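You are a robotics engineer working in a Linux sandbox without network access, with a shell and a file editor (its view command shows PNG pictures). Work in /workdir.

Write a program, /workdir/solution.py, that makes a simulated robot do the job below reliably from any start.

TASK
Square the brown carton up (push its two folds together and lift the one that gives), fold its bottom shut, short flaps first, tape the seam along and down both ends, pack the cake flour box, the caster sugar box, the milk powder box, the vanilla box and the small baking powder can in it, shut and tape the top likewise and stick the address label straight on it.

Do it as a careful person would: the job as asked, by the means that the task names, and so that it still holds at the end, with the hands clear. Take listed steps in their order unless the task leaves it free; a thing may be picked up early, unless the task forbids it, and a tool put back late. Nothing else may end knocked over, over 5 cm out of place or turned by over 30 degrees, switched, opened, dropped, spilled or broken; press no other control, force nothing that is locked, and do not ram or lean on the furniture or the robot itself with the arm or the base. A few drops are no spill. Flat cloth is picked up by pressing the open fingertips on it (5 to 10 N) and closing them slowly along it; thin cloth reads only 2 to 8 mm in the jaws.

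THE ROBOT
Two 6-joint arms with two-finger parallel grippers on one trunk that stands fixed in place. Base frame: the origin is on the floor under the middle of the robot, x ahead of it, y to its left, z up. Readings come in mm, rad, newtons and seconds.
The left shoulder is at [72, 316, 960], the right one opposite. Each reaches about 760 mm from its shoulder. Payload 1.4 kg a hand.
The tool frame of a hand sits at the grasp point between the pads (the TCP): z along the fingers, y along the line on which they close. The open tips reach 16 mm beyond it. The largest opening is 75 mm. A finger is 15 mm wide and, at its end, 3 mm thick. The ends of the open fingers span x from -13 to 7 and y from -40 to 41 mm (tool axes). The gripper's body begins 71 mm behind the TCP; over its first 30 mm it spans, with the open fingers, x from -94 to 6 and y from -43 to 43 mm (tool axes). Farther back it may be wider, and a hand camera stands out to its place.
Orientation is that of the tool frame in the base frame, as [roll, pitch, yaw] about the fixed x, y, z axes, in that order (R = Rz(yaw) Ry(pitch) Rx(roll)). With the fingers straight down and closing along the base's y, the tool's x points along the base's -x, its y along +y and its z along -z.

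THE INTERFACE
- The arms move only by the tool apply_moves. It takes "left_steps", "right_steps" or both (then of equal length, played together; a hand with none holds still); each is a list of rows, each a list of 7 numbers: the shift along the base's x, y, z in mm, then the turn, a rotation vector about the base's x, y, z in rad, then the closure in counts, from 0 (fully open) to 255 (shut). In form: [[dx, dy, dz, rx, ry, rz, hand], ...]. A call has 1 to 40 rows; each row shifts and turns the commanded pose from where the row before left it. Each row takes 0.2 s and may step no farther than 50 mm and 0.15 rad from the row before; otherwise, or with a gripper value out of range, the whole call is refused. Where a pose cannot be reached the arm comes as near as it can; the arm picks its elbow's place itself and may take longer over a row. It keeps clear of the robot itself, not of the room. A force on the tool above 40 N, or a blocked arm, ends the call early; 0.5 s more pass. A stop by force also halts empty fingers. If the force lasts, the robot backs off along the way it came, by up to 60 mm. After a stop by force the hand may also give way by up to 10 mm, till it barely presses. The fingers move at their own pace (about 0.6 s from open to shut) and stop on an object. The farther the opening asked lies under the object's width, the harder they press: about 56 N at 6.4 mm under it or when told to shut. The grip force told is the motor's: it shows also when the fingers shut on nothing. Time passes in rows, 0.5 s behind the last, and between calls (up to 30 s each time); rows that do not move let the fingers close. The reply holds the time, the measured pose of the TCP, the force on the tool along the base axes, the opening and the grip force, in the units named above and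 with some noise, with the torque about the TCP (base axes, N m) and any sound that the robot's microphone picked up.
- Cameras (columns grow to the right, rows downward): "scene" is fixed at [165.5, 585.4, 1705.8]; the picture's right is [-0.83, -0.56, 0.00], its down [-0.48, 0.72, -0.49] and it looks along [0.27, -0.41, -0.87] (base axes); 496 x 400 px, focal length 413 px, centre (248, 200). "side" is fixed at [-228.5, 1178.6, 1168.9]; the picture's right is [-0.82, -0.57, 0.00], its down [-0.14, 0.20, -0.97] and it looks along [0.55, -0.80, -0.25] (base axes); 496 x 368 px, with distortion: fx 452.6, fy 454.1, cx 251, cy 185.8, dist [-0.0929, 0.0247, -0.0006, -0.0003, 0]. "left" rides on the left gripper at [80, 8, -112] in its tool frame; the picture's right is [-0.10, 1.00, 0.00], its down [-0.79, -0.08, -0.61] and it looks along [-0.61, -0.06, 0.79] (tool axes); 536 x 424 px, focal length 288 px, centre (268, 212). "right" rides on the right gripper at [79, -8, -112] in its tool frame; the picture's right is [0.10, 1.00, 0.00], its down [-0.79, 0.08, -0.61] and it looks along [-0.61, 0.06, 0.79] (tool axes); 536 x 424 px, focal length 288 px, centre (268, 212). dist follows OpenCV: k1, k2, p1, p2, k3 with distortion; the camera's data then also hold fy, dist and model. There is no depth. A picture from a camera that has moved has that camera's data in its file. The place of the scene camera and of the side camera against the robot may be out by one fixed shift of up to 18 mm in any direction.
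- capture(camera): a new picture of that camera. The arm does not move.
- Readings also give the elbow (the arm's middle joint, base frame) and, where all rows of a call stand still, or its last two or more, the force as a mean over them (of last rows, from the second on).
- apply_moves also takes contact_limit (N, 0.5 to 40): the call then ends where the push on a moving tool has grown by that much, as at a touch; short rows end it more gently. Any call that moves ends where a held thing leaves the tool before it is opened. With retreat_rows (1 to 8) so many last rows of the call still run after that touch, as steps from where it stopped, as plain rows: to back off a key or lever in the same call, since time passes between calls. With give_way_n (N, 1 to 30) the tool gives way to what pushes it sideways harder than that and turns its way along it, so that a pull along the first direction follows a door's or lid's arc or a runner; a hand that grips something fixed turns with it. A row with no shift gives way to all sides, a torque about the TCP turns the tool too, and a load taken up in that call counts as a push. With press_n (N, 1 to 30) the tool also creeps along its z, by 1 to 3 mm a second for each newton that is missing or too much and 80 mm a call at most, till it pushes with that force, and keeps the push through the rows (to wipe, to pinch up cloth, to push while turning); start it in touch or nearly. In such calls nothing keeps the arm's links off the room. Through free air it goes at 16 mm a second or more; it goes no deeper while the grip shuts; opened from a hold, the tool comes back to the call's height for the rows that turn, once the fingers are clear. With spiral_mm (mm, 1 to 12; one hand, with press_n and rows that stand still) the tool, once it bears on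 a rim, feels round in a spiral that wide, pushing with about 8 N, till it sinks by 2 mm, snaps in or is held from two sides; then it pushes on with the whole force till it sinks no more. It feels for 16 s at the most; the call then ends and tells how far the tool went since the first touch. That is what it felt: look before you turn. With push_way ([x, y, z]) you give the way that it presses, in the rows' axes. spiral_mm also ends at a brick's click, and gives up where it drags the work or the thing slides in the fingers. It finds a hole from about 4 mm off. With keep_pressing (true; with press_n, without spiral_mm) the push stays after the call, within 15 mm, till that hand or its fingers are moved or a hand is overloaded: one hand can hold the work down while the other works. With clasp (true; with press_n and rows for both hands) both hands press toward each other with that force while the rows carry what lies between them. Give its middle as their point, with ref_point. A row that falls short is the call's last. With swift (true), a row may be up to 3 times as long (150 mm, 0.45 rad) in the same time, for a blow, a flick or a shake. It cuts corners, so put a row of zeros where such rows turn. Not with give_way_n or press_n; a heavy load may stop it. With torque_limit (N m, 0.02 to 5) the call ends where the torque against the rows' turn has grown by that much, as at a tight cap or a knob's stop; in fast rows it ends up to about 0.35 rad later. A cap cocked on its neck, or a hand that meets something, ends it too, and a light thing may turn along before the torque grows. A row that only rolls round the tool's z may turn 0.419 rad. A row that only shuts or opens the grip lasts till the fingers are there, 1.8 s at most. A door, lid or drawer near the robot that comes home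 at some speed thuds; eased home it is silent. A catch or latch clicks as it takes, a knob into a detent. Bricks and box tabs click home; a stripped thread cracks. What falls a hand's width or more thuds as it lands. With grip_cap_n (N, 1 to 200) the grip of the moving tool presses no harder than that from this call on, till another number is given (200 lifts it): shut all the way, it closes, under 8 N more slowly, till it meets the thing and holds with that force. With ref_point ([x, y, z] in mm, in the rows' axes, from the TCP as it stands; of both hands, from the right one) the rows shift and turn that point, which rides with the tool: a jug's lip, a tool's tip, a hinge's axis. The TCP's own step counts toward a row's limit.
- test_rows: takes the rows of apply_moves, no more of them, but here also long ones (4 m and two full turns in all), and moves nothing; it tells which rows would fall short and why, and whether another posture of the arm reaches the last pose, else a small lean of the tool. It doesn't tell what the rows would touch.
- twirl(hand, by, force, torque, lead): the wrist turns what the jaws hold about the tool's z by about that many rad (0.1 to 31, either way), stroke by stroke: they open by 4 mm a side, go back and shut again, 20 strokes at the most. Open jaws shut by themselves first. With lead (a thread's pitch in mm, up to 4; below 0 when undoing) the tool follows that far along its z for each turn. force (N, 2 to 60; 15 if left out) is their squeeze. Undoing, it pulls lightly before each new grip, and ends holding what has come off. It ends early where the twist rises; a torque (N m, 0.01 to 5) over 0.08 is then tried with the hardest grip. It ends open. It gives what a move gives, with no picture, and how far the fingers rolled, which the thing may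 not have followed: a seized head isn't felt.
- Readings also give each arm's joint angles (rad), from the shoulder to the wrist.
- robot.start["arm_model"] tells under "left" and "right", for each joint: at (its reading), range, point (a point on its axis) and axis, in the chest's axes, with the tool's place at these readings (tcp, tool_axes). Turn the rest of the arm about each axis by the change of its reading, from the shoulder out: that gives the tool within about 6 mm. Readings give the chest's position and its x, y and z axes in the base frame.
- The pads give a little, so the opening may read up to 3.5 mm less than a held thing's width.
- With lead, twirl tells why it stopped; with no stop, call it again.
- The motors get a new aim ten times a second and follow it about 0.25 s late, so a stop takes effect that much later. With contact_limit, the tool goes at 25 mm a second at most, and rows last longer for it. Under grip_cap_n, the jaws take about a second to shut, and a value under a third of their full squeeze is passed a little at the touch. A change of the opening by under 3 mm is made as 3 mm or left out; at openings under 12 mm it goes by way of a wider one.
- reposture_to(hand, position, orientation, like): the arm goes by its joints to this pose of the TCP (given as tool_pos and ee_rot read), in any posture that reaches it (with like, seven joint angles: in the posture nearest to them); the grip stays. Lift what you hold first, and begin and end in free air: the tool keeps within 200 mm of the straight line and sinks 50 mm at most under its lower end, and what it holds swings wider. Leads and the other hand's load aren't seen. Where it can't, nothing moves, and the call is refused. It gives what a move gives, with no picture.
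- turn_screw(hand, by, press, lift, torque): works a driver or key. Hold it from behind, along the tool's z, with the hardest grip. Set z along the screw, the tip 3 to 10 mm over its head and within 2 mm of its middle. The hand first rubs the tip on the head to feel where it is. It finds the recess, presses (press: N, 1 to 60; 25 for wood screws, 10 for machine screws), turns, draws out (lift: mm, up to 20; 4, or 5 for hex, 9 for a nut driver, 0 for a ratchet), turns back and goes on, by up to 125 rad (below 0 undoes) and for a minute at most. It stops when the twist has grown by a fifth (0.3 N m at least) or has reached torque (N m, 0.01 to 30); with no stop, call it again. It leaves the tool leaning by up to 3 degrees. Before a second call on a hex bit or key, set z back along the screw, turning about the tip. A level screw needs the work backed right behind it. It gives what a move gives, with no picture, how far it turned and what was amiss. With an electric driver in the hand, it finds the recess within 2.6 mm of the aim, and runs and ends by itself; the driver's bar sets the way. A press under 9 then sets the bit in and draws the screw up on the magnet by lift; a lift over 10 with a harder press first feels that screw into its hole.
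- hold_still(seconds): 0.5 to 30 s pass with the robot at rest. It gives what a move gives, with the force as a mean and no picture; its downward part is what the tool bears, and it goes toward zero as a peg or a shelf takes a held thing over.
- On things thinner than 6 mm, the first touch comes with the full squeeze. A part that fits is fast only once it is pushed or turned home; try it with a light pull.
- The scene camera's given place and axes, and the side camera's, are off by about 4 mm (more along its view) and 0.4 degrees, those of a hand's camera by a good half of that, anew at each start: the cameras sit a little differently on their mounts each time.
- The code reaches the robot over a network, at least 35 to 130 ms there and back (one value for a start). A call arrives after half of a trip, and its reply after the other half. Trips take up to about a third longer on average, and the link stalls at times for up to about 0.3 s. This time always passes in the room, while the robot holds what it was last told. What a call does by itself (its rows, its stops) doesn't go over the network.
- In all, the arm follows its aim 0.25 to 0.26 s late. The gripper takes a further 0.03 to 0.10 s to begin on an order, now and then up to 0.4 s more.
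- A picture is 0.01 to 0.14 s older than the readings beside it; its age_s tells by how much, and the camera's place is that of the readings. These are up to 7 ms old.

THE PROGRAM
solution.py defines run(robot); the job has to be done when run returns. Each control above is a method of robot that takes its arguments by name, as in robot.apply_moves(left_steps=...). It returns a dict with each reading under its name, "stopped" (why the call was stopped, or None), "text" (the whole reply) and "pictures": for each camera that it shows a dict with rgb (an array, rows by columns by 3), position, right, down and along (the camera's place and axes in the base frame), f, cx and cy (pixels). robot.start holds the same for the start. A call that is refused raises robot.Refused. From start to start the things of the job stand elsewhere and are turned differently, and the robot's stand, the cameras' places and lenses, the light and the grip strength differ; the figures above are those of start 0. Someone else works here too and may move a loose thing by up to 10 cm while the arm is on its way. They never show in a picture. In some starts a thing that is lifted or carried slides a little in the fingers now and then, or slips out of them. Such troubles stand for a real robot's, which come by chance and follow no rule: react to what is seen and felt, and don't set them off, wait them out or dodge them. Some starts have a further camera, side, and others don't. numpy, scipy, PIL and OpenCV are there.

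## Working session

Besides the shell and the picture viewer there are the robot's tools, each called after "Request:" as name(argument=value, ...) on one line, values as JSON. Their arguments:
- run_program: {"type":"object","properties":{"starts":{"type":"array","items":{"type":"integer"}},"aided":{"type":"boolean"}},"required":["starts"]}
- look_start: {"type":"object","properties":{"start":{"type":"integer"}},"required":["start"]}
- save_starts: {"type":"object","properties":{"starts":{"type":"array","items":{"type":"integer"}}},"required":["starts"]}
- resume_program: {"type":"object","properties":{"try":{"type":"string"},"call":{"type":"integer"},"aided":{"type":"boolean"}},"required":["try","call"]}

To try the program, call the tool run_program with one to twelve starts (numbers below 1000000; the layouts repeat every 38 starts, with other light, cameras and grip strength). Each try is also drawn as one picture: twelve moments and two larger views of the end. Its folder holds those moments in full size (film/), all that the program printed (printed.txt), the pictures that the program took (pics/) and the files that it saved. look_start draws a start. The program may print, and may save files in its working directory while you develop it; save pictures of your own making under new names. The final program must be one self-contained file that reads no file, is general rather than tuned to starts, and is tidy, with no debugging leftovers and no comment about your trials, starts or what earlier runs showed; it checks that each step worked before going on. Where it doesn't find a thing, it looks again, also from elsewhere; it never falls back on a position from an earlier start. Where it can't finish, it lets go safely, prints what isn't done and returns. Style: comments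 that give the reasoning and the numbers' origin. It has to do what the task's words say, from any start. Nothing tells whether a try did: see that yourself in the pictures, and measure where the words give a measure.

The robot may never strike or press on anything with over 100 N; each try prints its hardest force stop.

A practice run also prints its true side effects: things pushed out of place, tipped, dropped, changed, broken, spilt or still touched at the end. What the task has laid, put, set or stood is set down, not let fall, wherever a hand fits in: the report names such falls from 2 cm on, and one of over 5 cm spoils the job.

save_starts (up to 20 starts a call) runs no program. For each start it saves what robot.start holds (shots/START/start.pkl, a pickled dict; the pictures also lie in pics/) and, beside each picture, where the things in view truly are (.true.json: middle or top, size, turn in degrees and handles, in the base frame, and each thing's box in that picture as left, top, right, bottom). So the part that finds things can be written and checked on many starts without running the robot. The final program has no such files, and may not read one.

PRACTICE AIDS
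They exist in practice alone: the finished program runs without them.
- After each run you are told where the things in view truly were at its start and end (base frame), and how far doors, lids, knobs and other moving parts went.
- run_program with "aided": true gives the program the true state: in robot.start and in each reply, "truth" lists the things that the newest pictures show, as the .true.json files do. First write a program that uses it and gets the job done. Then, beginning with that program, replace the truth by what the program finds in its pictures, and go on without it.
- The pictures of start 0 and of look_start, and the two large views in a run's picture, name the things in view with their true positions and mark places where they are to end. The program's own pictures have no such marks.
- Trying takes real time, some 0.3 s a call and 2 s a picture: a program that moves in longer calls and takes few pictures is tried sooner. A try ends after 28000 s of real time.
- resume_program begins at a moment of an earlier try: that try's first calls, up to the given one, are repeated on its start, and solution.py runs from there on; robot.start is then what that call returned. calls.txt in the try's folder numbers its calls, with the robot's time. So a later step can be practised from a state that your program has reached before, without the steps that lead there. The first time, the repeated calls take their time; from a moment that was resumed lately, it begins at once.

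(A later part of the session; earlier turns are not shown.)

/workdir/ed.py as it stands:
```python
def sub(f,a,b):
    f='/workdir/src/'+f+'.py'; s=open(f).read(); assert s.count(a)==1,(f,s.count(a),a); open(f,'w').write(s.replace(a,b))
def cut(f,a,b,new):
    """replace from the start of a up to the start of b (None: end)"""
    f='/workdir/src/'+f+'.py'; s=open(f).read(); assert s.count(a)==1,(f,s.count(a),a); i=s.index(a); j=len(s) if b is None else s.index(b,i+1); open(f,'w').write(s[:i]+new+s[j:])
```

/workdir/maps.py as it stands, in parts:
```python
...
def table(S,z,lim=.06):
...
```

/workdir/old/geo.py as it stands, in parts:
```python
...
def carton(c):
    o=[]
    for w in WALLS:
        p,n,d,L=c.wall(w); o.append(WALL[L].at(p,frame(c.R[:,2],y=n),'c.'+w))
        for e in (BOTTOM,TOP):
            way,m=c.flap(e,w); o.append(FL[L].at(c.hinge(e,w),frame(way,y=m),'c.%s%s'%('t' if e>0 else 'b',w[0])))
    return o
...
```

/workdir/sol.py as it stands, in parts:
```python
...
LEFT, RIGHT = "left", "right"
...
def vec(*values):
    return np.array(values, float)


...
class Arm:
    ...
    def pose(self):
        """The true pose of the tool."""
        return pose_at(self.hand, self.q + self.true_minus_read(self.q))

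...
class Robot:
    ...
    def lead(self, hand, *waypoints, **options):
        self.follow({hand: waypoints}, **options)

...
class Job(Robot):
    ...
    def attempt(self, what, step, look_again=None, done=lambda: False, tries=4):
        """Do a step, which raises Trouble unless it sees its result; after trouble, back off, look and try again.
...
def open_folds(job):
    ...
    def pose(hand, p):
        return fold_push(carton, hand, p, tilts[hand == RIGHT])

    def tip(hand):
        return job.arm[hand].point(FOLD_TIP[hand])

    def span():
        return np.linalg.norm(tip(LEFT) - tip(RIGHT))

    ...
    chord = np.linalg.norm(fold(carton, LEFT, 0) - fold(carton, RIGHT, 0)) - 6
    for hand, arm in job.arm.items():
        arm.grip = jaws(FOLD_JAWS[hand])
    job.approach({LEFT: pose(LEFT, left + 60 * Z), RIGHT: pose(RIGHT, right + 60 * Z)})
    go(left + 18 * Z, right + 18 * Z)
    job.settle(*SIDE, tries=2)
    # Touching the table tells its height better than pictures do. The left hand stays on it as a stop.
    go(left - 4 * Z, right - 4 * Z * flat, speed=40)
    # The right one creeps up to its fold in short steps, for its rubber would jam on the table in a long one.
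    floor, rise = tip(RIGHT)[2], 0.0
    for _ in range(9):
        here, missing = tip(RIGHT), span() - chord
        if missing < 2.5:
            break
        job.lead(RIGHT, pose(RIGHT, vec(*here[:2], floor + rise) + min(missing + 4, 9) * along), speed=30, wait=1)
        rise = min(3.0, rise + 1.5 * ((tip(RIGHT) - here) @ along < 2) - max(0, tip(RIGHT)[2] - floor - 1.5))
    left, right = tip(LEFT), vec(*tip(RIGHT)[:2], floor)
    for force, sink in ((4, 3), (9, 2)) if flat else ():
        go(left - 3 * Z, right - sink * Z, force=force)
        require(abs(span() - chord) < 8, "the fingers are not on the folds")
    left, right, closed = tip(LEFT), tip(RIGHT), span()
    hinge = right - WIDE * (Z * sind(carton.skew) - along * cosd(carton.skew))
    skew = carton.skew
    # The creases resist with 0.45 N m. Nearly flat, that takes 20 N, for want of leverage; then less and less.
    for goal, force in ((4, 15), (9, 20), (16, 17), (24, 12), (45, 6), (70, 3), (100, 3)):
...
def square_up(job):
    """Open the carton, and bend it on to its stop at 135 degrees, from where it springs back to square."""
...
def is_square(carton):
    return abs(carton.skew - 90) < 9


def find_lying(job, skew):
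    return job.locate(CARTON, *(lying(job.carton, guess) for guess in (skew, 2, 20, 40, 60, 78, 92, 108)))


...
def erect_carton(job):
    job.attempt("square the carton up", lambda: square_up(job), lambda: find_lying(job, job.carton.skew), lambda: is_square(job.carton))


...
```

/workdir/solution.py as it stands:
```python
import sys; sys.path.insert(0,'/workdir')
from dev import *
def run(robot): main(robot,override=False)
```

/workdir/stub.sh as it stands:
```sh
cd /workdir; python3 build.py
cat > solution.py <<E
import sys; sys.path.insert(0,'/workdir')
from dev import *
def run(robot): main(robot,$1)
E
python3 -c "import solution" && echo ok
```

```bash
cd /workdir && for s in 115 127 141 123; do echo == $s; grep -E "^#.*(find_lying)|While.*square" runs/086_start$s/log.txt | cut -c1-150; grep -E "open_folds" runs/086_start$s/moves.txt | cut -c1-150 | head -26; done; grep -c "square the carton" runs/08[01]*/log.txt
```

```text
== 115
#65 find_lying:1 carton (419,82,748) az87 sk2 0,0,0,0 m0.64/2v 1s d(0,-5,2) r(-0,0,0.0) sk0 0,-0,-0,0
While trying to square the carton up: the fold did not give.
#89 find_lying:1 carton (421,84,749) az87 sk2 0,0,0,0 m0.61/2v 1s d(-0,-4,2) r(0,-0,0.1) sk0 0,-0,-0,0
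#123 find_lying:1 carton (430,175,819) az88 sk93 0,0,0,0 m0.59/2v 1s d(1,0,-0) r(0,-0,0.0) sk0 -1,-0,?,0
66 open_folds:24  l[415 279 806] e[ 0  1 -2] r[1 1 1] F[ 0 -1  2] w0.0 r[ 387 -117  807] e[-3  0 -4] r[-1  1  1] F[ 0 -1  3] w8.1
71 open_folds:25  l[407 273 766] e[1 0 3] r[ 0 -1  0] F[2 0 2] w0.0 r[ 383 -109  768] e[ 0 -1  1] r[0 0 0] F[-1 -1  3] w8.1
74 open_folds:28  l[404 274 741] e[-2  0  0] r[0 0 0] F[0 1 2] w0.0 r[ 385 -107  747] e[2 1 2] r[1 0 0] F[-2  0  3] w8.1
75 open_folds:35  r[387 -98 749] e[1 0 2] r[1 0 0] F[-1 -2 -4] w8.1
76 open_folds:35  r[391 -90 751] e[ 4 -1  4] r[ 1 -1  0] F[-2 -2  1] w8.1
77 open_folds:39  l[403 273 739] e[-2 -1  1] r[0 0 0] F[0 4 2] w0.0 r[394 -84 751] e[3 6 7] r[ 2 -1  1] F[-2 -3  3] w8.3
78 open_folds:39  l[403 273 738] e[-2 -1  0] r[0 0 0] F[-1  8  2] w0.0 r[395 -84 752] e[4 6 7] r[ 1 -1  1] F[-3 -8 -1] w8.5
79 open_folds:48  l[404 274 737] e[1 1 1] r[0 0 0] F[-3 14  4] w0.0 r[394 -84 755] e[-1 -1 -3] r[0 0 0] F[  0 -17  -3] w9.0
80 open_folds:48  l[403 275 736] e[1 2 0] r[1 0 0] F[-1 18  4] w0.0 r[395 -84 768] e[ 0 -1 -2] r[ 0  0 -1] F[  1 -20  -3] w9.2
81 open_folds:48  l[405 275 736] e[2 2 0] r[1 0 0] F[-1 16  1] w0.0 r[393 -80 785] e[-2 -1 -4] r[-1  1  0] F[  0 -18  -3] w9.2
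82 open_folds:48  l[405 274 737] e[2 1 1] r[ 0 -1  0] F[-1 11  1] w0.0 r[395 -73 805] e[-1 -2 -3] r[0 1 0] F[  0 -13  -1] w8.7
90 open_folds:24  l[403 275 803] e[-2  1 -3] r[1 1 1] F[0 0 2] w0.0 r[ 385 -108  807] e[-2 -1 -2] r[-1  1  0] F[0 0 2] w8.1
95 open_folds:25  l[406 274 765] e[1 0 1] r[0 0 0] F[0 0 2] w0.0 r[ 385 -109  768] e[-2 -2  0] r[ 0  0 -1] F[0 0 3] w8.1
98 open_folds:28  l[404 276 740] e[ 0  1 -2] r[0 0 0] F[ 0 -1  2] w0.0 r[ 388 -107  746] e[1 0 0] r[0 0 0] F[-2  0  3] w8.1
99 open_folds:35  r[ 389 -101  746] e[ 0 -4  0] r[ 0  0 -1] F[-7 -8 10] w7.8
100 open_folds:35  r[ 389 -100  746] e[ 0 -8  0] r[ 0  0 -2] F[ -8 -10  11] w8.1
101 open_folds:35  r[394 -90 749] e[4 1 2] r[ 0 -1 -1] F[-1  0 -2] w8.1
102 open_folds:39  l[405 276 738] e[0 0 1] r[0 0 0] F[-3  3  4] w0.0 r[398 -89 746] e[4 1 3] r[ 0 -1 -1] F[-4 -4  5] w7.6
103 open_folds:39  l[406 277 737] e[2 1 1] r[0 0 0] F[-3  6  3] w0.0 r[399 -88 747] e[5 1 3] r[ 0 -1 -1] F[ -4 -12   0] w7.4
104 open_folds:48  l[407 278 737] e[1 1 1] r[0 0 0] F[-3 13  5] w0.0 r[401 -90 748] e[ 2 -1 -4] r[-1  0 -1] F[ -2 -14  -3] w6.9
105 open_folds:48  l[408 279 736] e[1 2 1] r[1 0 1] F[-3 18  2] w0.0 r[405 -88 762] e[ 5 -2 -3] r[-1  0 -2] F[  2 -18  -2] w6.7
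106 open_folds:48  l[408 279 737] e[1 2 1] r[1 0 0] F[-2 14  1] w0.0 r[407 -84 784] e[ 7 -1  1] r[ 0 -1 -1] F[ -2 -19  -1] w6.9
107 open_folds:48  l[409 278 737] e[2 2 2] r[0 0 0] F[-3  9  0] w0.0 r[407 -72 810] e[8 3 7] r[ 1 -1  0] F[ -1 -14   1] w7.4
108 open_folds:48  l[414 280 738] e[7 3 2] r[ 0 -1  0] F[-2  4  0] w0.0 r[402 -41 851] e[1 4 3] r[1 0 0] F[ 0 -7  0] w7.6
109 open_folds:48  l[414 282 737] e[7 6 2] r[ 1 -1  0] F[0 1 0] w0.0 r[403  13 885] e[-1  3  2] r[0 0 0] F[-2 -5  1] w7.8
110 open_folds:48  l[413 282 738] e[7 5 2] r[ 0 -2  0] F[-2  2  0] w0.0 r[410  90 893] e[3 3 4] r[0 0 0] F[-3 -7  2] w7.8
== 127
#65 find_lying:1 carton (485,34,745) az89 sk2 0,0,0,0 m0.60/2v 1s d(0,1,-1) r(-0,-0,0.5) sk0 0,0,0,0
While trying to square the carton up: the fold did not give.
#91 find_lying:1 carton (486,44,746) az78 sk2 0,0,0,0 m0.54/2v 1s d(0,-1,-0) r(-0,0,0.3) sk0 0,-0,-0,-0
#124 find_lying:1 carton (510,127,818) az75 sk92 0,0,0,0 m0.59/2v 1s d(1,1,-1) r(0,0,0.3) sk0 -1,-0,?,-0
66 open_folds:24  l[474 233 801] e[-1  5 -3] r[1 0 0] F[0 0 1] w0.0 r[ 460 -168  805] e[-2 -1 -4] r[-1  1  0] F[0 0 3] w8.1
71 open_folds:25  l[464 222 761] e[-1 -2  1] r[-1  0  0] F[-1  1  2] w0.0 r[ 457 -158  765] e[ 1 -1  1] r[0 0 0] F[0 0 4] w8.1
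74 open_folds:28  l[465 224 740] e[ 0 -1  2] r[0 1 0] F[-3  1  4] w0.0 r[ 456 -157  744] e[0 0 2] r[ 0 -1  0] F[-2  0  4] w8.1
75 open_folds:35  r[ 458 -149  746] e[2 0 1] r[0 0 0] F[-1  0 -2] w8.1
76 open_folds:35  r[ 458 -142  745] e[-1 -2  0] r[ 0  0 -1] F[-2 -2  3] w8.1
77 open_folds:39  l[466 222 740] e[ 2 -2  2] r[0 0 0] F[-1  4  4] w0.0 r[ 457 -140  744] e[-1  2  3] r[1 0 0] F[-1 -3  3] w7.8
78 open_folds:39  l[467 222 740] e[ 2 -2  2] r[0 0 0] F[-1  8  5] w0.0 r[ 457 -140  744] e[-1  2  2] r[0 0 0] F[-1 -8 -1] w7.6
79 open_folds:48  l[479 221 742] e[12  0  4] r[ 0 -2  0] F[-2 14  2] w0.0 r[ 449 -138  743] e[-8  2 -6] r[0 2 0] F[  0 -14  -3] w7.0
80 open_folds:48  l[495 222 748] e[28  0 10] r[ 0 -5  1] F[ 2 15  1] w0.0 r[ 429 -132  741] e[-28   6 -21] r[-1  6  1] F[  0 -16  -3] w7.0
81 open_folds:48  l[497 222 749] e[30  1 11] r[ 0 -6  1] F[ 0 13  0] w0.0 r[ 423 -129  752] e[-34   5 -28] r[-1  8  1] F[ -1 -13  -4] w7.0
82 open_folds:48  l[498 224 749] e[31  2 11] r[ 1 -6  1] F[ 2 11  0] w0.0 r[ 429 -128  774] e[-28  -1 -26] r[-1  7  1] F[ -3 -13  -3] w7.3
92 open_folds:24  l[502 239 802] e[-1  4 -1] r[1 0 1] F[-5 -1  0] w0.0 r[ 417 -139  804] e[-3 -2 -4] r[-1  1  1] F[0 0 1] w8.1
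97 open_folds:25  l[503 234 762] e[ 0 -1  1] r[-1  0 -1] F[0 1 2] w0.0 r[ 424 -137  769] e[4 1 4] r[ 0 -1  0] F[1 0 1] w8.1
100 open_folds:28  l[502 234 740] e[-1 -1  0] r[0 0 0] F[1 1 3] w0.0 r[ 417 -139  743] e[-3 -1  0] r[0 0 0] F[-2 -1  3] w8.1
101 open_folds:35  r[ 420 -131  744] e[0 0 1] r[0 0 0] F[-2 -1  3] w8.1
102 open_folds:35  r[ 420 -124  743] e[-1 -2  0] r[ 0  0 -1] F[-4 -4  7] w7.8
103 open_folds:35  r[ 421 -123  743] e[-1 -6  0] r[ 0  0 -1] F[-8 -8  9] w7.8
104 open_folds:39  l[502 233 740] e[ 0 -1  3] r[0 0 0] F[1 5 5] w0.0 r[ 420 -119  743] e[-1  4  3] r[1 0 1] F[ 1 -1  3] w7.8
105 open_folds:39  l[503 232 739] e[ 1 -2  3] r[0 0 0] F[2 9 4] w0.0 r[ 418 -119  743] e[-3  4  2] r[1 0 1] F[ 0 -7 -1] w7.6
106 open_folds:48  l[507 230 740] e[ 5 -1  3] r[ 0 -1  1] F[ 1 13  0] w0.0 r[ 409 -114  745] e[-9  4 -3] r[1 2 1] F[ -2 -14  -4] w7.0
107 open_folds:48  l[511 230 740] e[ 8 -2  3] r[ 0 -2  1] F[ 4 17  0] w0.0 r[ 405 -112  753] e[-14   5  -9] r[1 3 1] F[ -4 -17  -3] w6.8
108 open_folds:48  l[513 230 740] e[10 -2  3] r[ 0 -2  1] F[ 4 15  0] w0.0 r[ 402 -106  771] e[-17   7  -8] r[1 3 1] F[ -7 -15  -2] w7.0
109 open_folds:48  l[513 231 741] e[10 -1  3] r[ 0 -2  1] F[ 2 10  1] w0.0 r[ 406 -101  791] e[-15   5  -8] r[1 3 1] F[ -6 -12  -1] w7.3
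110 open_folds:48  l[513 233 740] e[10  1  3] r[ 0 -2  1] F[3 6 0] w0.0 r[425 -74 843] e[-2  2 -1] r[0 0 0] F[-2 -6  0] w7.8
111 open_folds:48  l[513 233 740] e[10  2  3] r[ 0 -2  1] F[0 3 2] w0.0 r[441 -20 881] e[1 2 2] r[ 1 -1 -1] F[-4 -6  1] w7.8
112 open_folds:48  l[512 233 741] e[9 2 3] r[ 0 -2  1] F[-2  2  1] w0.0 r[457  54 889] e[1 1 4] r[ 1  0 -1] F[-4 -6  3] w7.8
== 141
#65 find_lying:1 carton (438,113,747) az81 sk2 0,0,0,0 m0.53/2v 1s d(1,-1,1) r(-0,0,-0.1) sk0 0,0,0,0
While trying to square the carton up: the fold did not give.
#93 find_lying:1 carton (435,116,747) az83 sk2 0,0,0,0 m0.51/2v 1s d(-1,-4,1) r(-0,0,0.1) sk0 -0,0,0,-0
#132 find_lying:1 carton (452,194,819) az81 sk91 0,0,0,0 m0.54/2v 1s d(2,2,0) r(0,0,0.0) sk-1 -1,0,?,-0
66 open_folds:24  l[449 311 806] e[-1  3 -1] r[1 1 0] F[ 1 -1  1] w0.0 r[389 -86 806] e[-3 -3 -3] r[-1  1  1] F[-1  1  3] w7.9
71 open_folds:25  l[442 304 763] e[0 0 0] r[-1  0  0] F[1 0 2] w0.0 r[386 -73 767] e[1 1 1] r[1 0 0] F[0 1 3] w7.9
72 open_folds:28  l[441 305 741] e[0 0 0] r[-1  0  0] F[0 0 2] w0.0 r[383 -73 748] e[-2  0  4] r[1 1 0] F[-6 -5 11] w7.9
73 open_folds:35  r[387 -61 754] e[3 3 6] r[ 1 -1  0] F[-1 -1  0] w7.9
74 open_folds:35  r[390 -58 748] e[ 1 -5  4] r[ 0  0 -1] F[ -7 -10  12] w7.9
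75 open_folds:35  r[390 -58 748] e[-1 -7  4] r[ 0  0 -1] F[-11 -12  16] w7.9
76 open_folds:35  r[391 -58 749] e[ 0 -7  4] r[ 0  0 -1] F[-6 -8  8] w7.9
77 open_folds:35  r[391 -58 750] e[-1 -7  2] r[ 0  0 -1] F[-6 -8  6] w7.9
78 open_folds:35  r[391 -58 750] e[-1 -7  1] r[ 0  0 -1] F[-6 -6  5] w7.9
79 open_folds:35  r[391 -58 750] e[-1 -7  0] r[ 0  1 -1] F[-4 -5  2] w7.9
80 open_folds:35  r[394 -55 753] e[ 2 -3  1] r[ 0  0 -1] F[-1 -1 -2] w7.9
81 open_folds:39  l[441 304 738] e[-1 -1  1] r[-1  0  0] F[-1  2  3] w0.0 r[398 -49 753] e[4 5 8] r[ 2 -1  0] F[-3 -4  4] w8.2
82 open_folds:39  l[440 304 738] e[-1 -1  1] r[0 0 0] F[0 8 4] w0.0 r[400 -49 754] e[6 5 8] r[ 1 -2  0] F[-3 -9 -1] w8.6
83 open_folds:48  l[439 304 737] e[-1  0  2] r[-1  1  0] F[ 0 16  3] w0.0 r[402 -49 757] e[ 2  0 -2] r[0 0 0] F[ -2 -14  -4] w8.9
84 open_folds:48  l[438 304 737] e[-2  0  1] r[-1  1  1] F[ 1 20  3] w0.0 r[403 -50 770] e[ 2 -2 -3] r[ 0  0 -1] F[ -2 -20  -4] w9.2
85 open_folds:48  l[439 304 737] e[-1  0  1] r[-1  1  1] F[ 0 16  2] w0.0 r[397 -48 781] e[-4 -4 -9] r[-1  1 -1] F[ -2 -17  -3] w9.2
86 open_folds:48  l[439 304 737] e[-1  0  2] r[-1  1  1] F[ 0 11  2] w0.0 r[398 -46 798] e[ -4  -9 -12] r[-2  1 -1] F[  0 -12  -2] w8.9
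94 open_folds:24  l[433 310 803] e[-1  3 -2] r[1 1 0] F[-3 -2  0] w0.0 r[383 -74 805] e[-3 -3 -4] r[-1  1  1] F[0 0 2] w7.9
99 open_folds:25  l[435 306 763] e[ 1 -1  0] r[0 0 0] F[-1  0  2] w0.0 r[387 -71 768] e[1 1 1] r[0 0 0] F[0 1 2] w7.9
102 open_folds:28  l[435 307 741] e[ 1 -1  1] r[0 0 0] F[0 0 1] w0.0 r[382 -73 748] e[-4 -2  4] r[1 1 1] F[-7 -5 13] w7.9
103 open_folds:35  r[382 -69 749] e[-1 -5  1] r[ 0  1 -1] F[ 0 -2 -1] w7.9
104 open_folds:35  r[382 -68 749] e[-1 -8  1] r[-1  1 -1] F[-6 -8 10] w8.2
105 open_folds:35  r[383 -69 750] e[-1 -9  0] r[-1  1 -1] F[-5 -8  5] w8.2
106 open_folds:35  r[383 -69 750] e[-1 -9 -1] r[-1  1 -1] F[-4 -7  4] w8.2
107 open_folds:35  r[383 -69 750] e[-1 -9 -1] r[-1  1 -1] F[-4 -6  4] w8.2
108 open_folds:35  r[383 -69 750] e[-1 -9 -1] r[-1  1 -1] F[-5 -7  4] w8.2
== 123
While trying to square the carton up: the fingers are not on the folds.
#77 find_lying:1 carton (445,34,747) az73 sk2 0,0,0,0 m0.46/2v 1s d(1,-0,1) r(-0,0,0.3) sk0 0,0,0,0
#117 find_lying:1 carton (475,112,817) az72 sk93 0,0,0,0 m0.53/2v 1s d(1,3,-1) r(0,0,0.2) sk0 -1,0,?,0
49 open_folds:24  l[533 242 804] e[ 1  0 -1] r[0 0 0] F[-7  0  0] w0.0 r[ 367 -119  804] e[-1 -3 -3] r[0 0 0] F[ 3  0 -2] w8.0
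54 open_folds:25  l[523 241 763] e[ 1 -1  1] r[ 0 -1  0] F[-1  0  1] w0.0 r[ 363 -106  766] e[0 0 0] r[0 0 0] F[0 0 3] w8.0
57 open_folds:28  l[521 242 740] e[0 0 0] r[0 0 0] F[-1  0  3] w0.0 r[ 359 -107  746] e[-3 -1  2] r[0 1 0] F[-3 -3 10] w8.0
58 open_folds:35  r[ 359 -105  746] e[-4 -6  0] r[ 0  1 -1] F[-5 -7  6] w8.2
59 open_folds:35  r[ 359 -104  746] e[-4 -8 -1] r[-1  1 -1] F[-4 -7  5] w8.2
60 open_folds:35  r[ 359 -104  746] e[-4 -8 -3] r[-1  1 -1] F[-4 -6  3] w8.2
61 open_folds:35  r[ 359 -104  746] e[-4 -8 -3] r[-1  1 -1] F[-4 -7  4] w8.2
62 open_folds:35  r[ 359 -104  746] e[-4 -8 -3] r[-1  1 -1] F[-4 -6  4] w8.2
63 open_folds:35  r[ 359 -104  746] e[-4 -8 -3] r[-1  1 -1] F[-4 -6  4] w8.2
64 open_folds:35  r[ 359 -104  746] e[-4 -8 -3] r[-1  1 -1] F[-4 -6  4] w8.2
65 open_folds:35  r[ 359 -104  746] e[-4 -8 -3] r[-1  1 -1] F[-4 -6  4] w8.2
66 open_folds:35  r[ 359 -104  746] e[-4 -8 -3] r[-1  1 -1] F[-4 -7  4] w8.2
67 open_folds:39  l[519 239 740] e[-2 -3  3] r[0 0 0] F[1 3 4] w0.0 r[374 -88 761] e[15 16 18] r[ 4 -4  1] F[0 0 3] w8.0
68 open_folds:39  l[501 213 742] e[-20 -28   5] r[-4  4 -2] F[0 3 4] w0.0 r[374 -77 772] e[15 27 28] r[ 7 -5  4] F[ 0 -1 -3] w8.0
78 open_folds:24  l[477 226 802] e[-1  4 -3] r[1 1 1] F[0 0 2] w0.0 r[ 362 -143  806] e[-2 -2 -2] r[-1  1  1] F[ 2  2 -3] w8.0
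83 open_folds:25  l[479 221 764] e[ 1 -2  1] r[-1 -1 -1] F[1 1 2] w0.0 r[ 365 -141  769] e[1 1 2] r[1 0 0] F[0 0 3] w8.0
86 open_folds:28  l[478 222 740] e[0 0 0] r[0 0 0] F[-2  0  2] w0.0 r[ 363 -143  745] e[-1 -1  1] r[0 0 0] F[-3 -2  9] w8.0
87 open_folds:35  r[ 363 -141  745] e[-3 -7  0] r[ 0  1 -1] F[ -7 -11  12] w8.0
88 open_folds:35  r[ 363 -141  746] e[-3 -8 -1] r[ 0  1 -1] F[-5 -7  6] w8.2
89 open_folds:35  r[ 367 -133  749] e[ 1 -1  1] r[ 0  0 -1] F[ 0 -1 -2] w8.0
90 open_folds:35  r[ 365 -129  746] e[-4 -5  0] r[ 0  1 -1] F[-7 -7  9] w8.0
91 open_folds:35  r[ 365 -129  746] e[-3 -8  0] r[ 0  1 -1] F[ -6 -10  11] w8.2
92 open_folds:35  r[ 365 -129  746] e[-3 -8 -1] r[ 0  1 -1] F[-3 -6  4] w8.0
93 open_folds:35  r[ 365 -129  746] e[-3 -9 -2] r[-1  1 -1] F[-2 -6  2] w8.0
94 open_folds:35  r[ 365 -129  746] e[-3 -9 -2] r[-1  1 -1] F[-2 -6  3] w8.0
95 open_folds:35  r[ 365 -129  746] e[-3 -9 -2] r[-1  1 -1] F[-2 -5  3] w8.2
runs/080_start0/log.txt:0
runs/081_start101/log.txt:0
runs/081_start106/log.txt:0
runs/081_start111/log.txt:0
runs/081_start116/log.txt:0
runs/081_start121/log.txt:0
runs/081_start81/log.txt:0
```

```bash
cd /workdir && cat > /tmp/p.py <<'E'
from ed import *
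cut('h_erect',"    # The right one creeps up to its fold","    left, right = tip(LEFT), vec(*tip(RIGHT)[:2], floor)",'''    # The right one creeps up to its fold in short steps, and hops where its rubber jams on the table.
    floor, jammed = tip(RIGHT)[2], False
    for _ in range(14):
        here, missing = tip(RIGHT), span() - chord
        ground, high = vec(*here[:2], floor), here[2] > floor + 2.2
        if high:
            way = [ground - 3 * Z + min(missing - 1, 0) * along]
        elif missing > 2.5:
            way = [ground + 5 * Z - along] * jammed + [ground + 2 * jammed * Z + min(missing + 4, 9) * along]
        else:
            break
        job.lead(RIGHT, *(pose(RIGHT, p) for p in way), speed=30, wait=1)
        jammed = bool(not high and (tip(RIGHT) - here) @ along < 2)
''')
sub('z_run','''    job.attempt("square the carton up", lambda: square_up(job), lambda: find_lying(job, job.carton.skew), lambda: is_square(job.carton))''',
'''    job.attempt("square the carton up", lambda: square_up(job), lambda: find_lying(job, job.carton.skew),
                lambda: is_square(job.carton), tries=7)''')
E
python3 - < /tmp/p.py && bash stub.sh "override=False,upto=3" && python3 lint.py
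```

```text
ok
unused []
unused members set()
unused in refined {'views', 'others'}
3050 lines; over 130: 39
```

Request:
run_program(starts=[115,123,127,141,161,179], aided=true)

```text
start 115: the program ran to its end; ended at 219 s after 100 calls; force stops 0; side effects: none; picture: runs/087_start115/film.png
truly, at the start (base frame, mm): brown carton middle [369.0, 136.0, 742.0], turned -78.0 degrees; cake flour box middle [316.0, 605.0, 764.0], turned 9.0 degrees; brown carton inside top [326.0, 127.0, 818.0], turned -78.0 degrees; caster sugar box middle [329.0, 521.0, 761.0], turned 9.0 degrees; milk powder box middle [296.0, 438.0, 759.0], turned 9.0 degrees; vanilla box middle [312.0, 371.0, 758.0], turned 9.0 degrees; small baking powder can middle [403.0, 421.0, 764.0], turned 9.0 degrees; address label middle [306.0, -392.0, 823.0], turned -92.0 degrees; label feeder middle [332.0, -393.0, 785.0], turned -92.0 degrees; tape board middle [393.0, -322.0, 744.0], turned -92.0 degrees; red tape gun middle [399.0, -247.0, 777.0], turned -2.0 degrees; white goods tray middle [333.0, 496.0, 746.0], turned 9.0 degrees; brown carton right bottom flap middle [325.0, -63.0, 744.0], turned to -0.0 degrees (shut 90.0, open 0.0); brown carton left bottom flap middle [279.0, 152.0, 748.0], turned to 0.0 degrees (shut 90.0, open 0.0); brown carton left wall middle [362.0, 170.0, 748.0], turned to 2.0 degrees (shut 90.0, open 0.0); brown carton back bottom flap middle [314.0, -29.0, 751.0], turned to 0.0 degrees (shut 90.0, open 0.0)
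truly, at the end (base frame, mm): brown carton middle [427.0, 171.0, 742.0], turned -91.0 degrees; cake flour box middle [316.0, 605.0, 764.0], turned 9.0 degrees; brown carton inside top [382.0, 172.0, 818.0], turned -91.0 degrees; caster sugar box middle [329.0, 521.0, 761.0], turned 9.0 degrees; milk powder box middle [296.0, 438.0, 759.0], turned 9.0 degrees; vanilla box middle [312.0, 371.0, 758.0], turned 9.0 degrees; small baking powder can middle [403.0, 421.0, 764.0], turned 9.0 degrees; address label middle [306.0, -392.0, 823.0], turned -92.0 degrees; brown carton back bottom flap middle [338.0, 179.0, 895.0], turned to 0.0 degrees (shut 90.0, open 0.0); brown carton back wall middle [427.0, 177.0, 895.0], turned to 87.6 degrees (shut 90.0, open 0.0); brown carton right bottom flap middle [340.0, 64.0, 819.0], turned to 0.0 degrees (shut 90.0, open 0.0); brown carton right wall middle [425.0, 62.0, 819.0], turned to 92.4 degrees (shut 90.0, open 0.0); brown carton back top flap middle [516.0, 176.0, 896.0], turned to -0.8 degrees (shut 90.0, open 0.0); brown carton left bottom flap middle [344.0, 287.0, 819.0], turned to 1.3 degrees (shut 90.0, open 0.0); brown carton right top flap middle [510.0, 61.0, 819.0], turned to -0.0 degrees (shut 90.0, open 0.0); brown carton left wall middle [429.0, 286.0, 819.0], turned to 92.4 degrees (shut 90.0, open 0.0)
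truly, parts that move: brown carton right bottom flap turns from 90 (shut) to 0 (open) degrees: -0 at the start, -0 to -0 on the way, 0 at the end; brown carton left bottom flap turns from 90 (shut) to 0 (open) degrees: 0 at the start, 0 to 4.8 on the way, 1.3 at the end; brown carton left wall turns from 90 (shut) to 0 (open) degrees: 2 at the start, 2 to 135 on the way, 92.4 at the end; brown carton back bottom flap turns from 90 (shut) to 0 (open) degrees: 0 at the start, 0 to 0 on the way, 0 at the end; brown carton left top flap turns from 90 (shut) to 0 (open) degrees: 0 at the start, 0 to 0 on the way, 0 at the end; brown carton front top flap turns from 90 (shut) to 0 (open) degrees: 0 at the start, 0 to 0 on the way, 0 at the end; brown carton front bottom flap turns from 90 (shut) to 0 (open) degrees: 0 at the start, 0 to 0.1 on the way, 0.1 at the end; brown carton right wall turns from 90 (shut) to 0 (open) degrees: 2 at the start, 2 to 135 on the way, 92.4 at the end

start 123: the program ran to its end; ended at 174 s after 86 calls; force stops 0; side effects: none; picture: runs/087_start123/film.png
truly, at the start (base frame, mm): brown carton middle [491.0, 126.0, 742.0], turned -115.0 degrees; cake flour box middle [444.0, 370.0, 764.0], turned 179.0 degrees; brown carton inside top [451.0, 145.0, 818.0], turned -115.0 degrees; caster sugar box middle [445.0, 455.0, 761.0], turned 179.0 degrees; milk powder box middle [491.0, 532.0, 759.0], turned 179.0 degrees; vanilla box middle [487.0, 600.0, 758.0], turned 179.0 degrees; small baking powder can middle [389.0, 566.0, 764.0], turned 179.0 degrees; address label middle [453.0, -401.0, 823.0], turned -79.0 degrees; brown carton back bottom flap middle [347.0, 28.0, 751.0], turned to 0.0 degrees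 (shut 90.0, open 0.0); brown carton right bottom flap middle [336.0, -5.0, 744.0], turned to -0.0 degrees (shut 90.0, open 0.0); brown carton back wall middle [427.0, -10.0, 751.0], turned to 178.0 degrees (shut 90.0, open 0.0); brown carton front bottom flap middle [411.0, 164.0, 742.0], turned to 0.0 degrees (shut 90.0, open 0.0); brown carton back top flap middle [508.0, -47.0, 751.0], turned to 0.0 degrees (shut 90.0, open 0.0); brown carton left bottom flap middle [429.0, 194.0, 748.0], turned to 0.0 degrees (shut 90.0, open 0.0); white goods tray middle [446.0, 480.0, 746.0], turned 179.0 degrees; brown carton left wall middle [506.0, 158.0, 748.0], turned to 2.0 degrees (shut 90.0, open 0.0)
truly, at the end (base frame, mm): brown carton middle [493.0, 126.0, 742.0], turned -117.0 degrees; cake flour box middle [444.0, 370.0, 764.0], turned 179.0 degrees; brown carton inside top [454.0, 146.0, 818.0], turned -117.0 degrees; caster sugar box middle [445.0, 455.0, 761.0], turned 179.0 degrees; milk powder box middle [491.0, 532.0, 759.0], turned 179.0 degrees; vanilla box middle [487.0, 600.0, 758.0], turned 179.0 degrees; small baking powder can middle [389.0, 566.0, 764.0], turned 179.0 degrees; address label middle [453.0, -401.0, 823.0], turned -79.0 degrees; brown carton back bottom flap middle [417.0, 171.0, 895.0], turned to 0.0 degrees (shut 90.0, open 0.0); brown carton right wall middle [445.0, 29.0, 819.0], turned to 92.3 degrees (shut 90.0, open 0.0); brown carton right bottom flap middle [369.0, 67.0, 819.0], turned to -0.0 degrees (shut 90.0, open 0.0); brown carton back wall middle [496.0, 131.0, 895.0], turned to 87.7 degrees (shut 90.0, open 0.0); brown carton right top flap middle [520.0, -10.0, 819.0], turned to 0.1 degrees (shut 90.0, open 0.0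); brown carton back top flap middle [576.0, 91.0, 895.0], turned to 1.0 degrees (shut 90.0, open 0.0); brown carton left bottom flap middle [469.0, 266.0, 819.0], turned to 1.4 degrees (shut 90.0, open 0.0); brown carton front bottom flap middle [414.0, 166.0, 742.0], turned to 0.0 degrees (shut 90.0, open 0.0)
truly, parts that move: brown carton back bottom flap turns from 90 (shut) to 0 (open) degrees: 0 at the start, 0 to 0 on the way, 0 at the end; brown carton right bottom flap turns from 90 (shut) to 0 (open) degrees: -0 at the start, -0 to -0 on the way, -0 at the end; brown carton back wall turns from 90 (shut) to 0 (open) degrees: 178 at the start, 45 to 178 on the way, 87.7 at the end; brown carton front bottom flap turns from 90 (shut) to 0 (open) degrees: 0 at the start, 0 to 0 on the way, 0 at the end; brown carton back top flap turns from 90 (shut) to 0 (open) degrees: 0 at the start, 0 to 1 on the way, 1 at the end; brown carton left bottom flap turns from 90 (shut) to 0 (open) degrees: 0 at the start, 0 to 1.5 on the way, 1.4 at the end; brown carton left wall turns from 90 (shut) to 0 (open) degrees: 2 at the start, 2 to 135 on the way, 92.4 at the end; brown carton right top flap turns from 90 (shut) to 0 (open) degrees: -0 at the start, -0 to 0.1 on the way, 0.1 at the end

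start 127: the program ran to its end; ended at 248 s after 121 calls; force stops 0; side effects: none; picture: runs/087_start127/film.png
truly, at the start (base frame, mm): brown carton middle [495.0, 93.0, 742.0], turned -85.0 degrees; cake flour box middle [605.0, 375.0, 764.0], turned -90.0 degrees; brown carton inside top [450.0, 89.0, 818.0], turned -85.0 degrees; caster sugar box middle [520.0, 375.0, 761.0], turned -90.0 degrees; milk powder box middle [443.0, 420.0, 759.0], turned -90.0 degrees; vanilla box middle [375.0, 415.0, 758.0], turned -90.0 degrees; small baking powder can middle [410.0, 317.0, 764.0], turned -90.0 degrees; address label middle [409.0, -441.0, 823.0], turned -87.0 degrees; label feeder middle [435.0, -440.0, 785.0], turned -87.0 degrees; tape board middle [491.0, -365.0, 744.0], turned -87.0 degrees; red tape gun middle [491.0, -290.0, 777.0], turned 3.0 degrees; white goods tray middle [495.0, 375.0, 746.0], turned -90.0 degrees; brown carton right bottom flap middle [425.0, -99.0, 744.0], turned to -0.0 degrees (shut 90.0, open 0.0); brown carton back bottom flap middle [418.0, -64.0, 751.0], turned to 0.0 degrees (shut 90.0, open 0.0); brown carton right wall middle [509.0, -92.0, 744.0], turned to 2.0 degrees (shut 90.0, open 0.0)
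truly, at the end (base frame, mm): brown carton middle [511.0, 95.0, 742.0], turned -100.0 degrees; cake flour box middle [605.0, 375.0, 764.0], turned -90.0 degrees; brown carton inside top [467.0, 103.0, 818.0], turned -100.0 degrees; caster sugar box middle [520.0, 375.0, 761.0], turned -90.0 degrees; milk powder box middle [443.0, 420.0, 759.0], turned -90.0 degrees; vanilla box middle [375.0, 415.0, 758.0], turned -90.0 degrees; small baking powder can middle [410.0, 317.0, 764.0], turned -90.0 degrees; address label middle [409.0, -441.0, 823.0], turned -87.0 degrees; brown carton back bottom flap middle [424.0, 117.0, 895.0], turned to 0.1 degrees (shut 90.0, open 0.0); brown carton back wall middle [512.0, 102.0, 895.0], turned to 87.7 degrees (shut 90.0, open 0.0); brown carton right bottom flap middle [408.0, 3.0, 819.0], turned to 0.1 degrees (shut 90.0, open 0.0); brown carton right wall middle [492.0, -12.0, 819.0], turned to 92.3 degrees (shut 90.0, open 0.0); brown carton left bottom flap middle [447.0, 223.0, 819.0], turned to 1.3 degrees (shut 90.0, open 0.0); brown carton back top flap middle [599.0, 86.0, 895.0], turned to 0.0 degrees (shut 90.0, open 0.0); brown carton right top flap middle [575.0, -27.0, 819.0], turned to 0.0 degrees (shut 90.0, open 0.0); brown carton left wall middle [531.0, 209.0, 819.0], turned to 92.3 degrees (shut 90.0, open 0.0)
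truly, parts that move: brown carton right bottom flap turns from 90 (shut) to 0 (open) degrees: -0 at the start, -0 to 0.1 on the way, 0.1 at the end; brown carton back bottom flap turns from 90 (shut) to 0 (open) degrees: 0 at the start, 0 to 0.1 on the way, 0.1 at the end; brown carton right wall turns from 90 (shut) to 0 (open) degrees: 2 at the start, 2 to 135 on the way, 92.3 at the end; brown carton left bottom flap turns from 90 (shut) to 0 (open) degrees: 0 at the start, 0 to 5.2 on the way, 1.3 at the end; brown carton left wall turns from 90 (shut) to 0 (open) degrees: 2 at the start, 2 to 135 on the way, 92.3 at the end; brown carton front bottom flap turns from 90 (shut) to 0 (open) degrees: 0 at the start, 0 to 0.1 on the way, 0.1 at the end; brown carton left top flap turns from 90 (shut) to 0 (open) degrees: 0 at the start, 0 to 0 on the way, 0 at the end; brown carton back wall turns from 90 (shut) to 0 (open) degrees: 178 at the start, 45 to 178 on the way, 87.7 at the end

start 141: the program ran to its end; ended at 225 s after 102 calls; force stops 0; side effects: none; picture: runs/087_start141/film.png
truly, at the start (base frame, mm): cake flour box middle [555.0, 475.0, 764.0], turned -90.0 degrees; brown carton inside top [422.0, 229.0, 818.0], turned -117.0 degrees; caster sugar box middle [470.0, 475.0, 761.0], turned -90.0 degrees; milk powder box middle [393.0, 520.0, 759.0], turned -90.0 degrees; vanilla box middle [325.0, 515.0, 758.0], turned -90.0 degrees; small baking powder can middle [360.0, 417.0, 764.0], turned -90.0 degrees; address label middle [361.0, -337.0, 823.0], turned -95.0 degrees; brown carton right bottom flap middle [302.0, 83.0, 744.0], turned to -0.0 degrees (shut 90.0, open 0.0); brown carton right wall middle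 [377.0, 44.0, 744.0], turned to 2.0 degrees (shut 90.0, open 0.0); brown carton back bottom flap middle [314.0, 116.0, 751.0], turned to 0.0 degrees (shut 90.0, open 0.0); brown carton back wall middle [393.0, 75.0, 751.0], turned to 178.0 degrees (shut 90.0, open 0.0); brown carton right top flap middle [453.0, 5.0, 744.0], turned to -0.0 degrees (shut 90.0, open 0.0); brown carton back top flap middle [472.0, 35.0, 751.0], turned to 0.0 degrees (shut 90.0, open 0.0); red tape gun middle [462.0, -198.0, 777.0], turned -5.0 degrees; brown carton front bottom flap middle [382.0, 249.0, 742.0], turned to 0.0 degrees (shut 90.0, open 0.0); tape board middle [452.0, -273.0, 744.0], turned -95.0 degrees
truly, at the end (base frame, mm): brown carton middle [468.0, 215.0, 742.0], turned -103.0 degrees; cake flour box middle [555.0, 475.0, 764.0], turned -90.0 degrees; brown carton inside top [425.0, 225.0, 818.0], turned -103.0 degrees; caster sugar box middle [470.0, 475.0, 761.0], turned -90.0 degrees; milk powder box middle [393.0, 520.0, 759.0], turned -90.0 degrees; vanilla box middle [325.0, 515.0, 758.0], turned -90.0 degrees; small baking powder can middle [360.0, 417.0, 764.0], turned -90.0 degrees; address label middle [361.0, -337.0, 823.0], turned -95.0 degrees; brown carton back bottom flap middle [383.0, 241.0, 895.0], turned to 0.0 degrees (shut 90.0, open 0.0); brown carton right bottom flap middle [362.0, 128.0, 819.0], turned to 0.0 degrees (shut 90.0, open 0.0); brown carton right wall middle [444.0, 109.0, 819.0], turned to 92.3 degrees (shut 90.0, open 0.0); brown carton back wall middle [470.0, 221.0, 895.0], turned to 87.7 degrees (shut 90.0, open 0.0); brown carton right top flap middle [527.0, 91.0, 819.0], turned to -0.0 degrees (shut 90.0, open 0.0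); brown carton back top flap middle [556.0, 202.0, 895.0], turned to 0.0 degrees (shut 90.0, open 0.0); brown carton left bottom flap middle [410.0, 346.0, 819.0], turned to 0.2 degrees (shut 90.0, open 0.0); brown carton front bottom flap middle [382.0, 235.0, 742.0], turned to 0.0 degrees (shut 90.0, open 0.0)
truly, parts that move: brown carton right bottom flap turns from 90 (shut) to 0 (open) degrees: -0 at the start, -0 to -0 on the way, 0 at the end; brown carton right wall turns from 90 (shut) to 0 (open) degrees: 2 at the start, 2 to 135 on the way, 92.3 at the end; brown carton back bottom flap turns from 90 (shut) to 0 (open) degrees: 0 at the start, 0 to 0 on the way, 0 at the end; brown carton back wall turns from 90 (shut) to 0 (open) degrees: 178 at the start, 45 to 178 on the way, 87.7 at the end; brown carton right top flap turns from 90 (shut) to 0 (open) degrees: -0 at the start, -0 to -0 on the way, -0 at the end; brown carton back top flap turns from 90 (shut) to 0 (open) degrees: 0 at the start, 0 to 0 on the way, 0 at the end; brown carton front bottom flap turns from 90 (shut) to 0 (open) degrees: 0 at the start, 0 to 0 on the way, 0 at the end; brown carton left bottom flap turns from 90 (shut) to 0 (open) degrees: 0 at the start, 0 to 0.2 on the way, 0.2 at the end

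start 161: the program ran to its end; ended at 178 s after 86 calls; force stops 0; side effects: none; picture: runs/087_start161/film.png
truly, at the start (base frame, mm): brown carton middle [491.0, 126.0, 742.0], turned -115.0 degrees; cake flour box middle [444.0, 370.0, 764.0], turned 179.0 degrees; brown carton inside top [451.0, 145.0, 818.0], turned -115.0 degrees; caster sugar box middle [445.0, 455.0, 761.0], turned 179.0 degrees; milk powder box middle [491.0, 531.0, 759.0], turned 179.0 degrees; vanilla box middle [487.0, 599.0, 758.0], turned 179.0 degrees; small baking powder can middle [389.0, 566.0, 764.0], turned 179.0 degrees; address label middle [453.0, -401.0, 823.0], turned -79.0 degrees; label feeder middle [478.0, -396.0, 785.0], turned -79.0 degrees; tape board middle [522.0, -314.0, 744.0], turned -79.0 degrees; red tape gun middle [512.0, -239.0, 777.0], turned 11.0 degrees; white goods tray middle [446.0, 480.0, 746.0], turned 179.0 degrees; brown carton right wall middle [412.0, -42.0, 744.0], turned to 2.0 degrees (shut 90.0, open 0.0); brown carton right top flap middle [489.0, -78.0, 744.0], turned to -0.0 degrees (shut 90.0, open 0.0); brown carton right bottom flap middle [336.0, -5.0, 744.0], turned to -0.0 degrees (shut 90.0, open 0.0); brown carton back wall middle [427.0, -10.0, 751.0], turned to 178.0 degrees (shut 90.0, open 0.0)
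truly, at the end (base frame, mm): brown carton middle [495.0, 126.0, 742.0], turned -117.0 degrees; cake flour box middle [444.0, 370.0, 764.0], turned 179.0 degrees; brown carton inside top [455.0, 146.0, 818.0], turned -117.0 degrees; caster sugar box middle [445.0, 455.0, 761.0], turned 179.0 degrees; milk powder box middle [491.0, 531.0, 759.0], turned 179.0 degrees; vanilla box middle [487.0, 599.0, 758.0], turned 179.0 degrees; small baking powder can middle [389.0, 566.0, 764.0], turned 179.0 degrees; address label middle [453.0, -401.0, 823.0], turned -79.0 degrees; brown carton back bottom flap middle [418.0, 172.0, 895.0], turned to 0.0 degrees (shut 90.0, open 0.0); brown carton right wall middle [446.0, 29.0, 819.0], turned to 92.4 degrees (shut 90.0, open 0.0); brown carton right bottom flap middle [370.0, 68.0, 819.0], turned to 0.0 degrees (shut 90.0, open 0.0); brown carton back wall middle [498.0, 132.0, 895.0], turned to 87.6 degrees (shut 90.0, open 0.0); brown carton right top flap middle [522.0, -9.0, 819.0], turned to 0.1 degrees (shut 90.0, open 0.0); brown carton back top flap middle [577.0, 92.0, 894.0], turned to 1.3 degrees (shut 90.0, open 0.0); brown carton left bottom flap middle [471.0, 267.0, 819.0], turned to 0.6 degrees (shut 90.0, open 0.0); brown carton front bottom flap middle [416.0, 166.0, 742.0], turned to 0.0 degrees (shut 90.0, open 0.0)
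truly, parts that move: brown carton right wall turns from 90 (shut) to 0 (open) degrees: 2 at the start, 2 to 135 on the way, 92.4 at the end; brown carton right top flap turns from 90 (shut) to 0 (open) degrees: -0 at the start, -0 to 0.1 on the way, 0.1 at the end; brown carton right bottom flap turns from 90 (shut) to 0 (open) degrees: -0 at the start, -0 to -0 on the way, 0 at the end; brown carton back wall turns from 90 (shut) to 0 (open) degrees: 178 at the start, 45 to 178 on the way, 87.6 at the end; brown carton left bottom flap turns from 90 (shut) to 0 (open) degrees: 0 at the start, 0 to 0.6 on the way, 0.6 at the end; brown carton front bottom flap turns from 90 (shut) to 0 (open) degrees: 0 at the start, 0 to 0 on the way, 0 at the end; brown carton left wall turns from 90 (shut) to 0 (open) degrees: 2 at the start, 2 to 135 on the way, 92.4 at the end; brown carton back bottom flap turns from 90 (shut) to 0 (open) degrees: 0 at the start, 0 to 0 on the way, 0 at the end

start 179: the program ran to its end; ended at 221 s after 103 calls; force stops 0; side effects: none; picture: runs/087_start179/film.png
truly, at the start (base frame, mm): cake flour box middle [555.0, 475.0, 764.0], turned -90.0 degrees; brown carton inside top [422.0, 229.0, 818.0], turned -117.0 degrees; caster sugar box middle [470.0, 475.0, 761.0], turned -90.0 degrees; milk powder box middle [393.0, 520.0, 759.0], turned -90.0 degrees; vanilla box middle [325.0, 515.0, 758.0], turned -90.0 degrees; small baking powder can middle [360.0, 417.0, 764.0], turned -90.0 degrees; address label middle [361.0, -337.0, 823.0], turned -95.0 degrees; brown carton right bottom flap middle [302.0, 82.0, 744.0], turned to -0.0 degrees (shut 90.0, open 0.0); brown carton back bottom flap middle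 [314.0, 115.0, 751.0], turned to 0.0 degrees (shut 90.0, open 0.0); brown carton back wall middle [393.0, 75.0, 751.0], turned to 178.0 degrees (shut 90.0, open 0.0); brown carton back top flap middle [472.0, 35.0, 751.0], turned to 0.0 degrees (shut 90.0, open 0.0); brown carton front bottom flap middle [382.0, 249.0, 742.0], turned to 0.0 degrees (shut 90.0, open 0.0); red tape gun middle [462.0, -198.0, 777.0], turned -5.0 degrees; brown carton left bottom flap middle [402.0, 278.0, 748.0], turned to 0.0 degrees (shut 90.0, open 0.0); white goods tray middle [445.0, 475.0, 746.0], turned -90.0 degrees; brown carton left wall middle [478.0, 240.0, 748.0], turned to 2.0 degrees (shut 90.0, open 0.0)
truly, at the end (base frame, mm): brown carton middle [467.0, 210.0, 742.0], turned -106.0 degrees; cake flour box middle [555.0, 475.0, 764.0], turned -90.0 degrees; brown carton inside top [424.0, 222.0, 818.0], turned -106.0 degrees; caster sugar box middle [470.0, 475.0, 761.0], turned -90.0 degrees; milk powder box middle [393.0, 520.0, 759.0], turned -90.0 degrees; vanilla box middle [325.0, 515.0, 758.0], turned -90.0 degrees; small baking powder can middle [360.0, 417.0, 764.0], turned -90.0 degrees; address label middle [361.0, -338.0, 823.0], turned -95.0 degrees; brown carton back bottom flap middle [384.0, 241.0, 895.0], turned to 0.0 degrees (shut 90.0, open 0.0); brown carton right wall middle [437.0, 106.0, 819.0], turned to 92.3 degrees (shut 90.0, open 0.0); brown carton right bottom flap middle [355.0, 129.0, 819.0], turned to 0.0 degrees (shut 90.0, open 0.0); brown carton back wall middle [469.0, 216.0, 895.0], turned to 87.7 degrees (shut 90.0, open 0.0); brown carton right top flap middle [518.0, 82.0, 819.0], turned to -0.0 degrees (shut 90.0, open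 0.0); brown carton back top flap middle [554.0, 191.0, 895.0], turned to 0.0 degrees (shut 90.0, open 0.0); brown carton left bottom flap middle [418.0, 344.0, 819.0], turned to 0.4 degrees (shut 90.0, open 0.0); brown carton front bottom flap middle [382.0, 235.0, 742.0], turned to 0.0 degrees (shut 90.0, open 0.0)
truly, parts that move: brown carton right bottom flap turns from 90 (shut) to 0 (open) degrees: -0 at the start, -0 to -0 on the way, 0 at the end; brown carton back bottom flap turns from 90 (shut) to 0 (open) degrees: 0 at the start, 0 to 0 on the way, 0 at the end; brown carton back wall turns from 90 (shut) to 0 (open) degrees: 178 at the start, 45 to 178 on the way, 87.7 at the end; brown carton back top flap turns from 90 (shut) to 0 (open) degrees: 0 at the start, 0 to 0 on the way, 0 at the end; brown carton front bottom flap turns from 90 (shut) to 0 (open) degrees: 0 at the start, 0 to 0 on the way, 0 at the end; brown carton left bottom flap turns from 90 (shut) to 0 (open) degrees: 0 at the start, 0 to 0.4 on the way, 0.4 at the end; brown carton left wall turns from 90 (shut) to 0 (open) degrees: 2 at the start, 2 to 135 on the way, 92.3 at the end; brown carton left top flap turns from 90 (shut) to 0 (open) degrees: 0 at the start, 0 to 0 on the way, 0 at the end
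```

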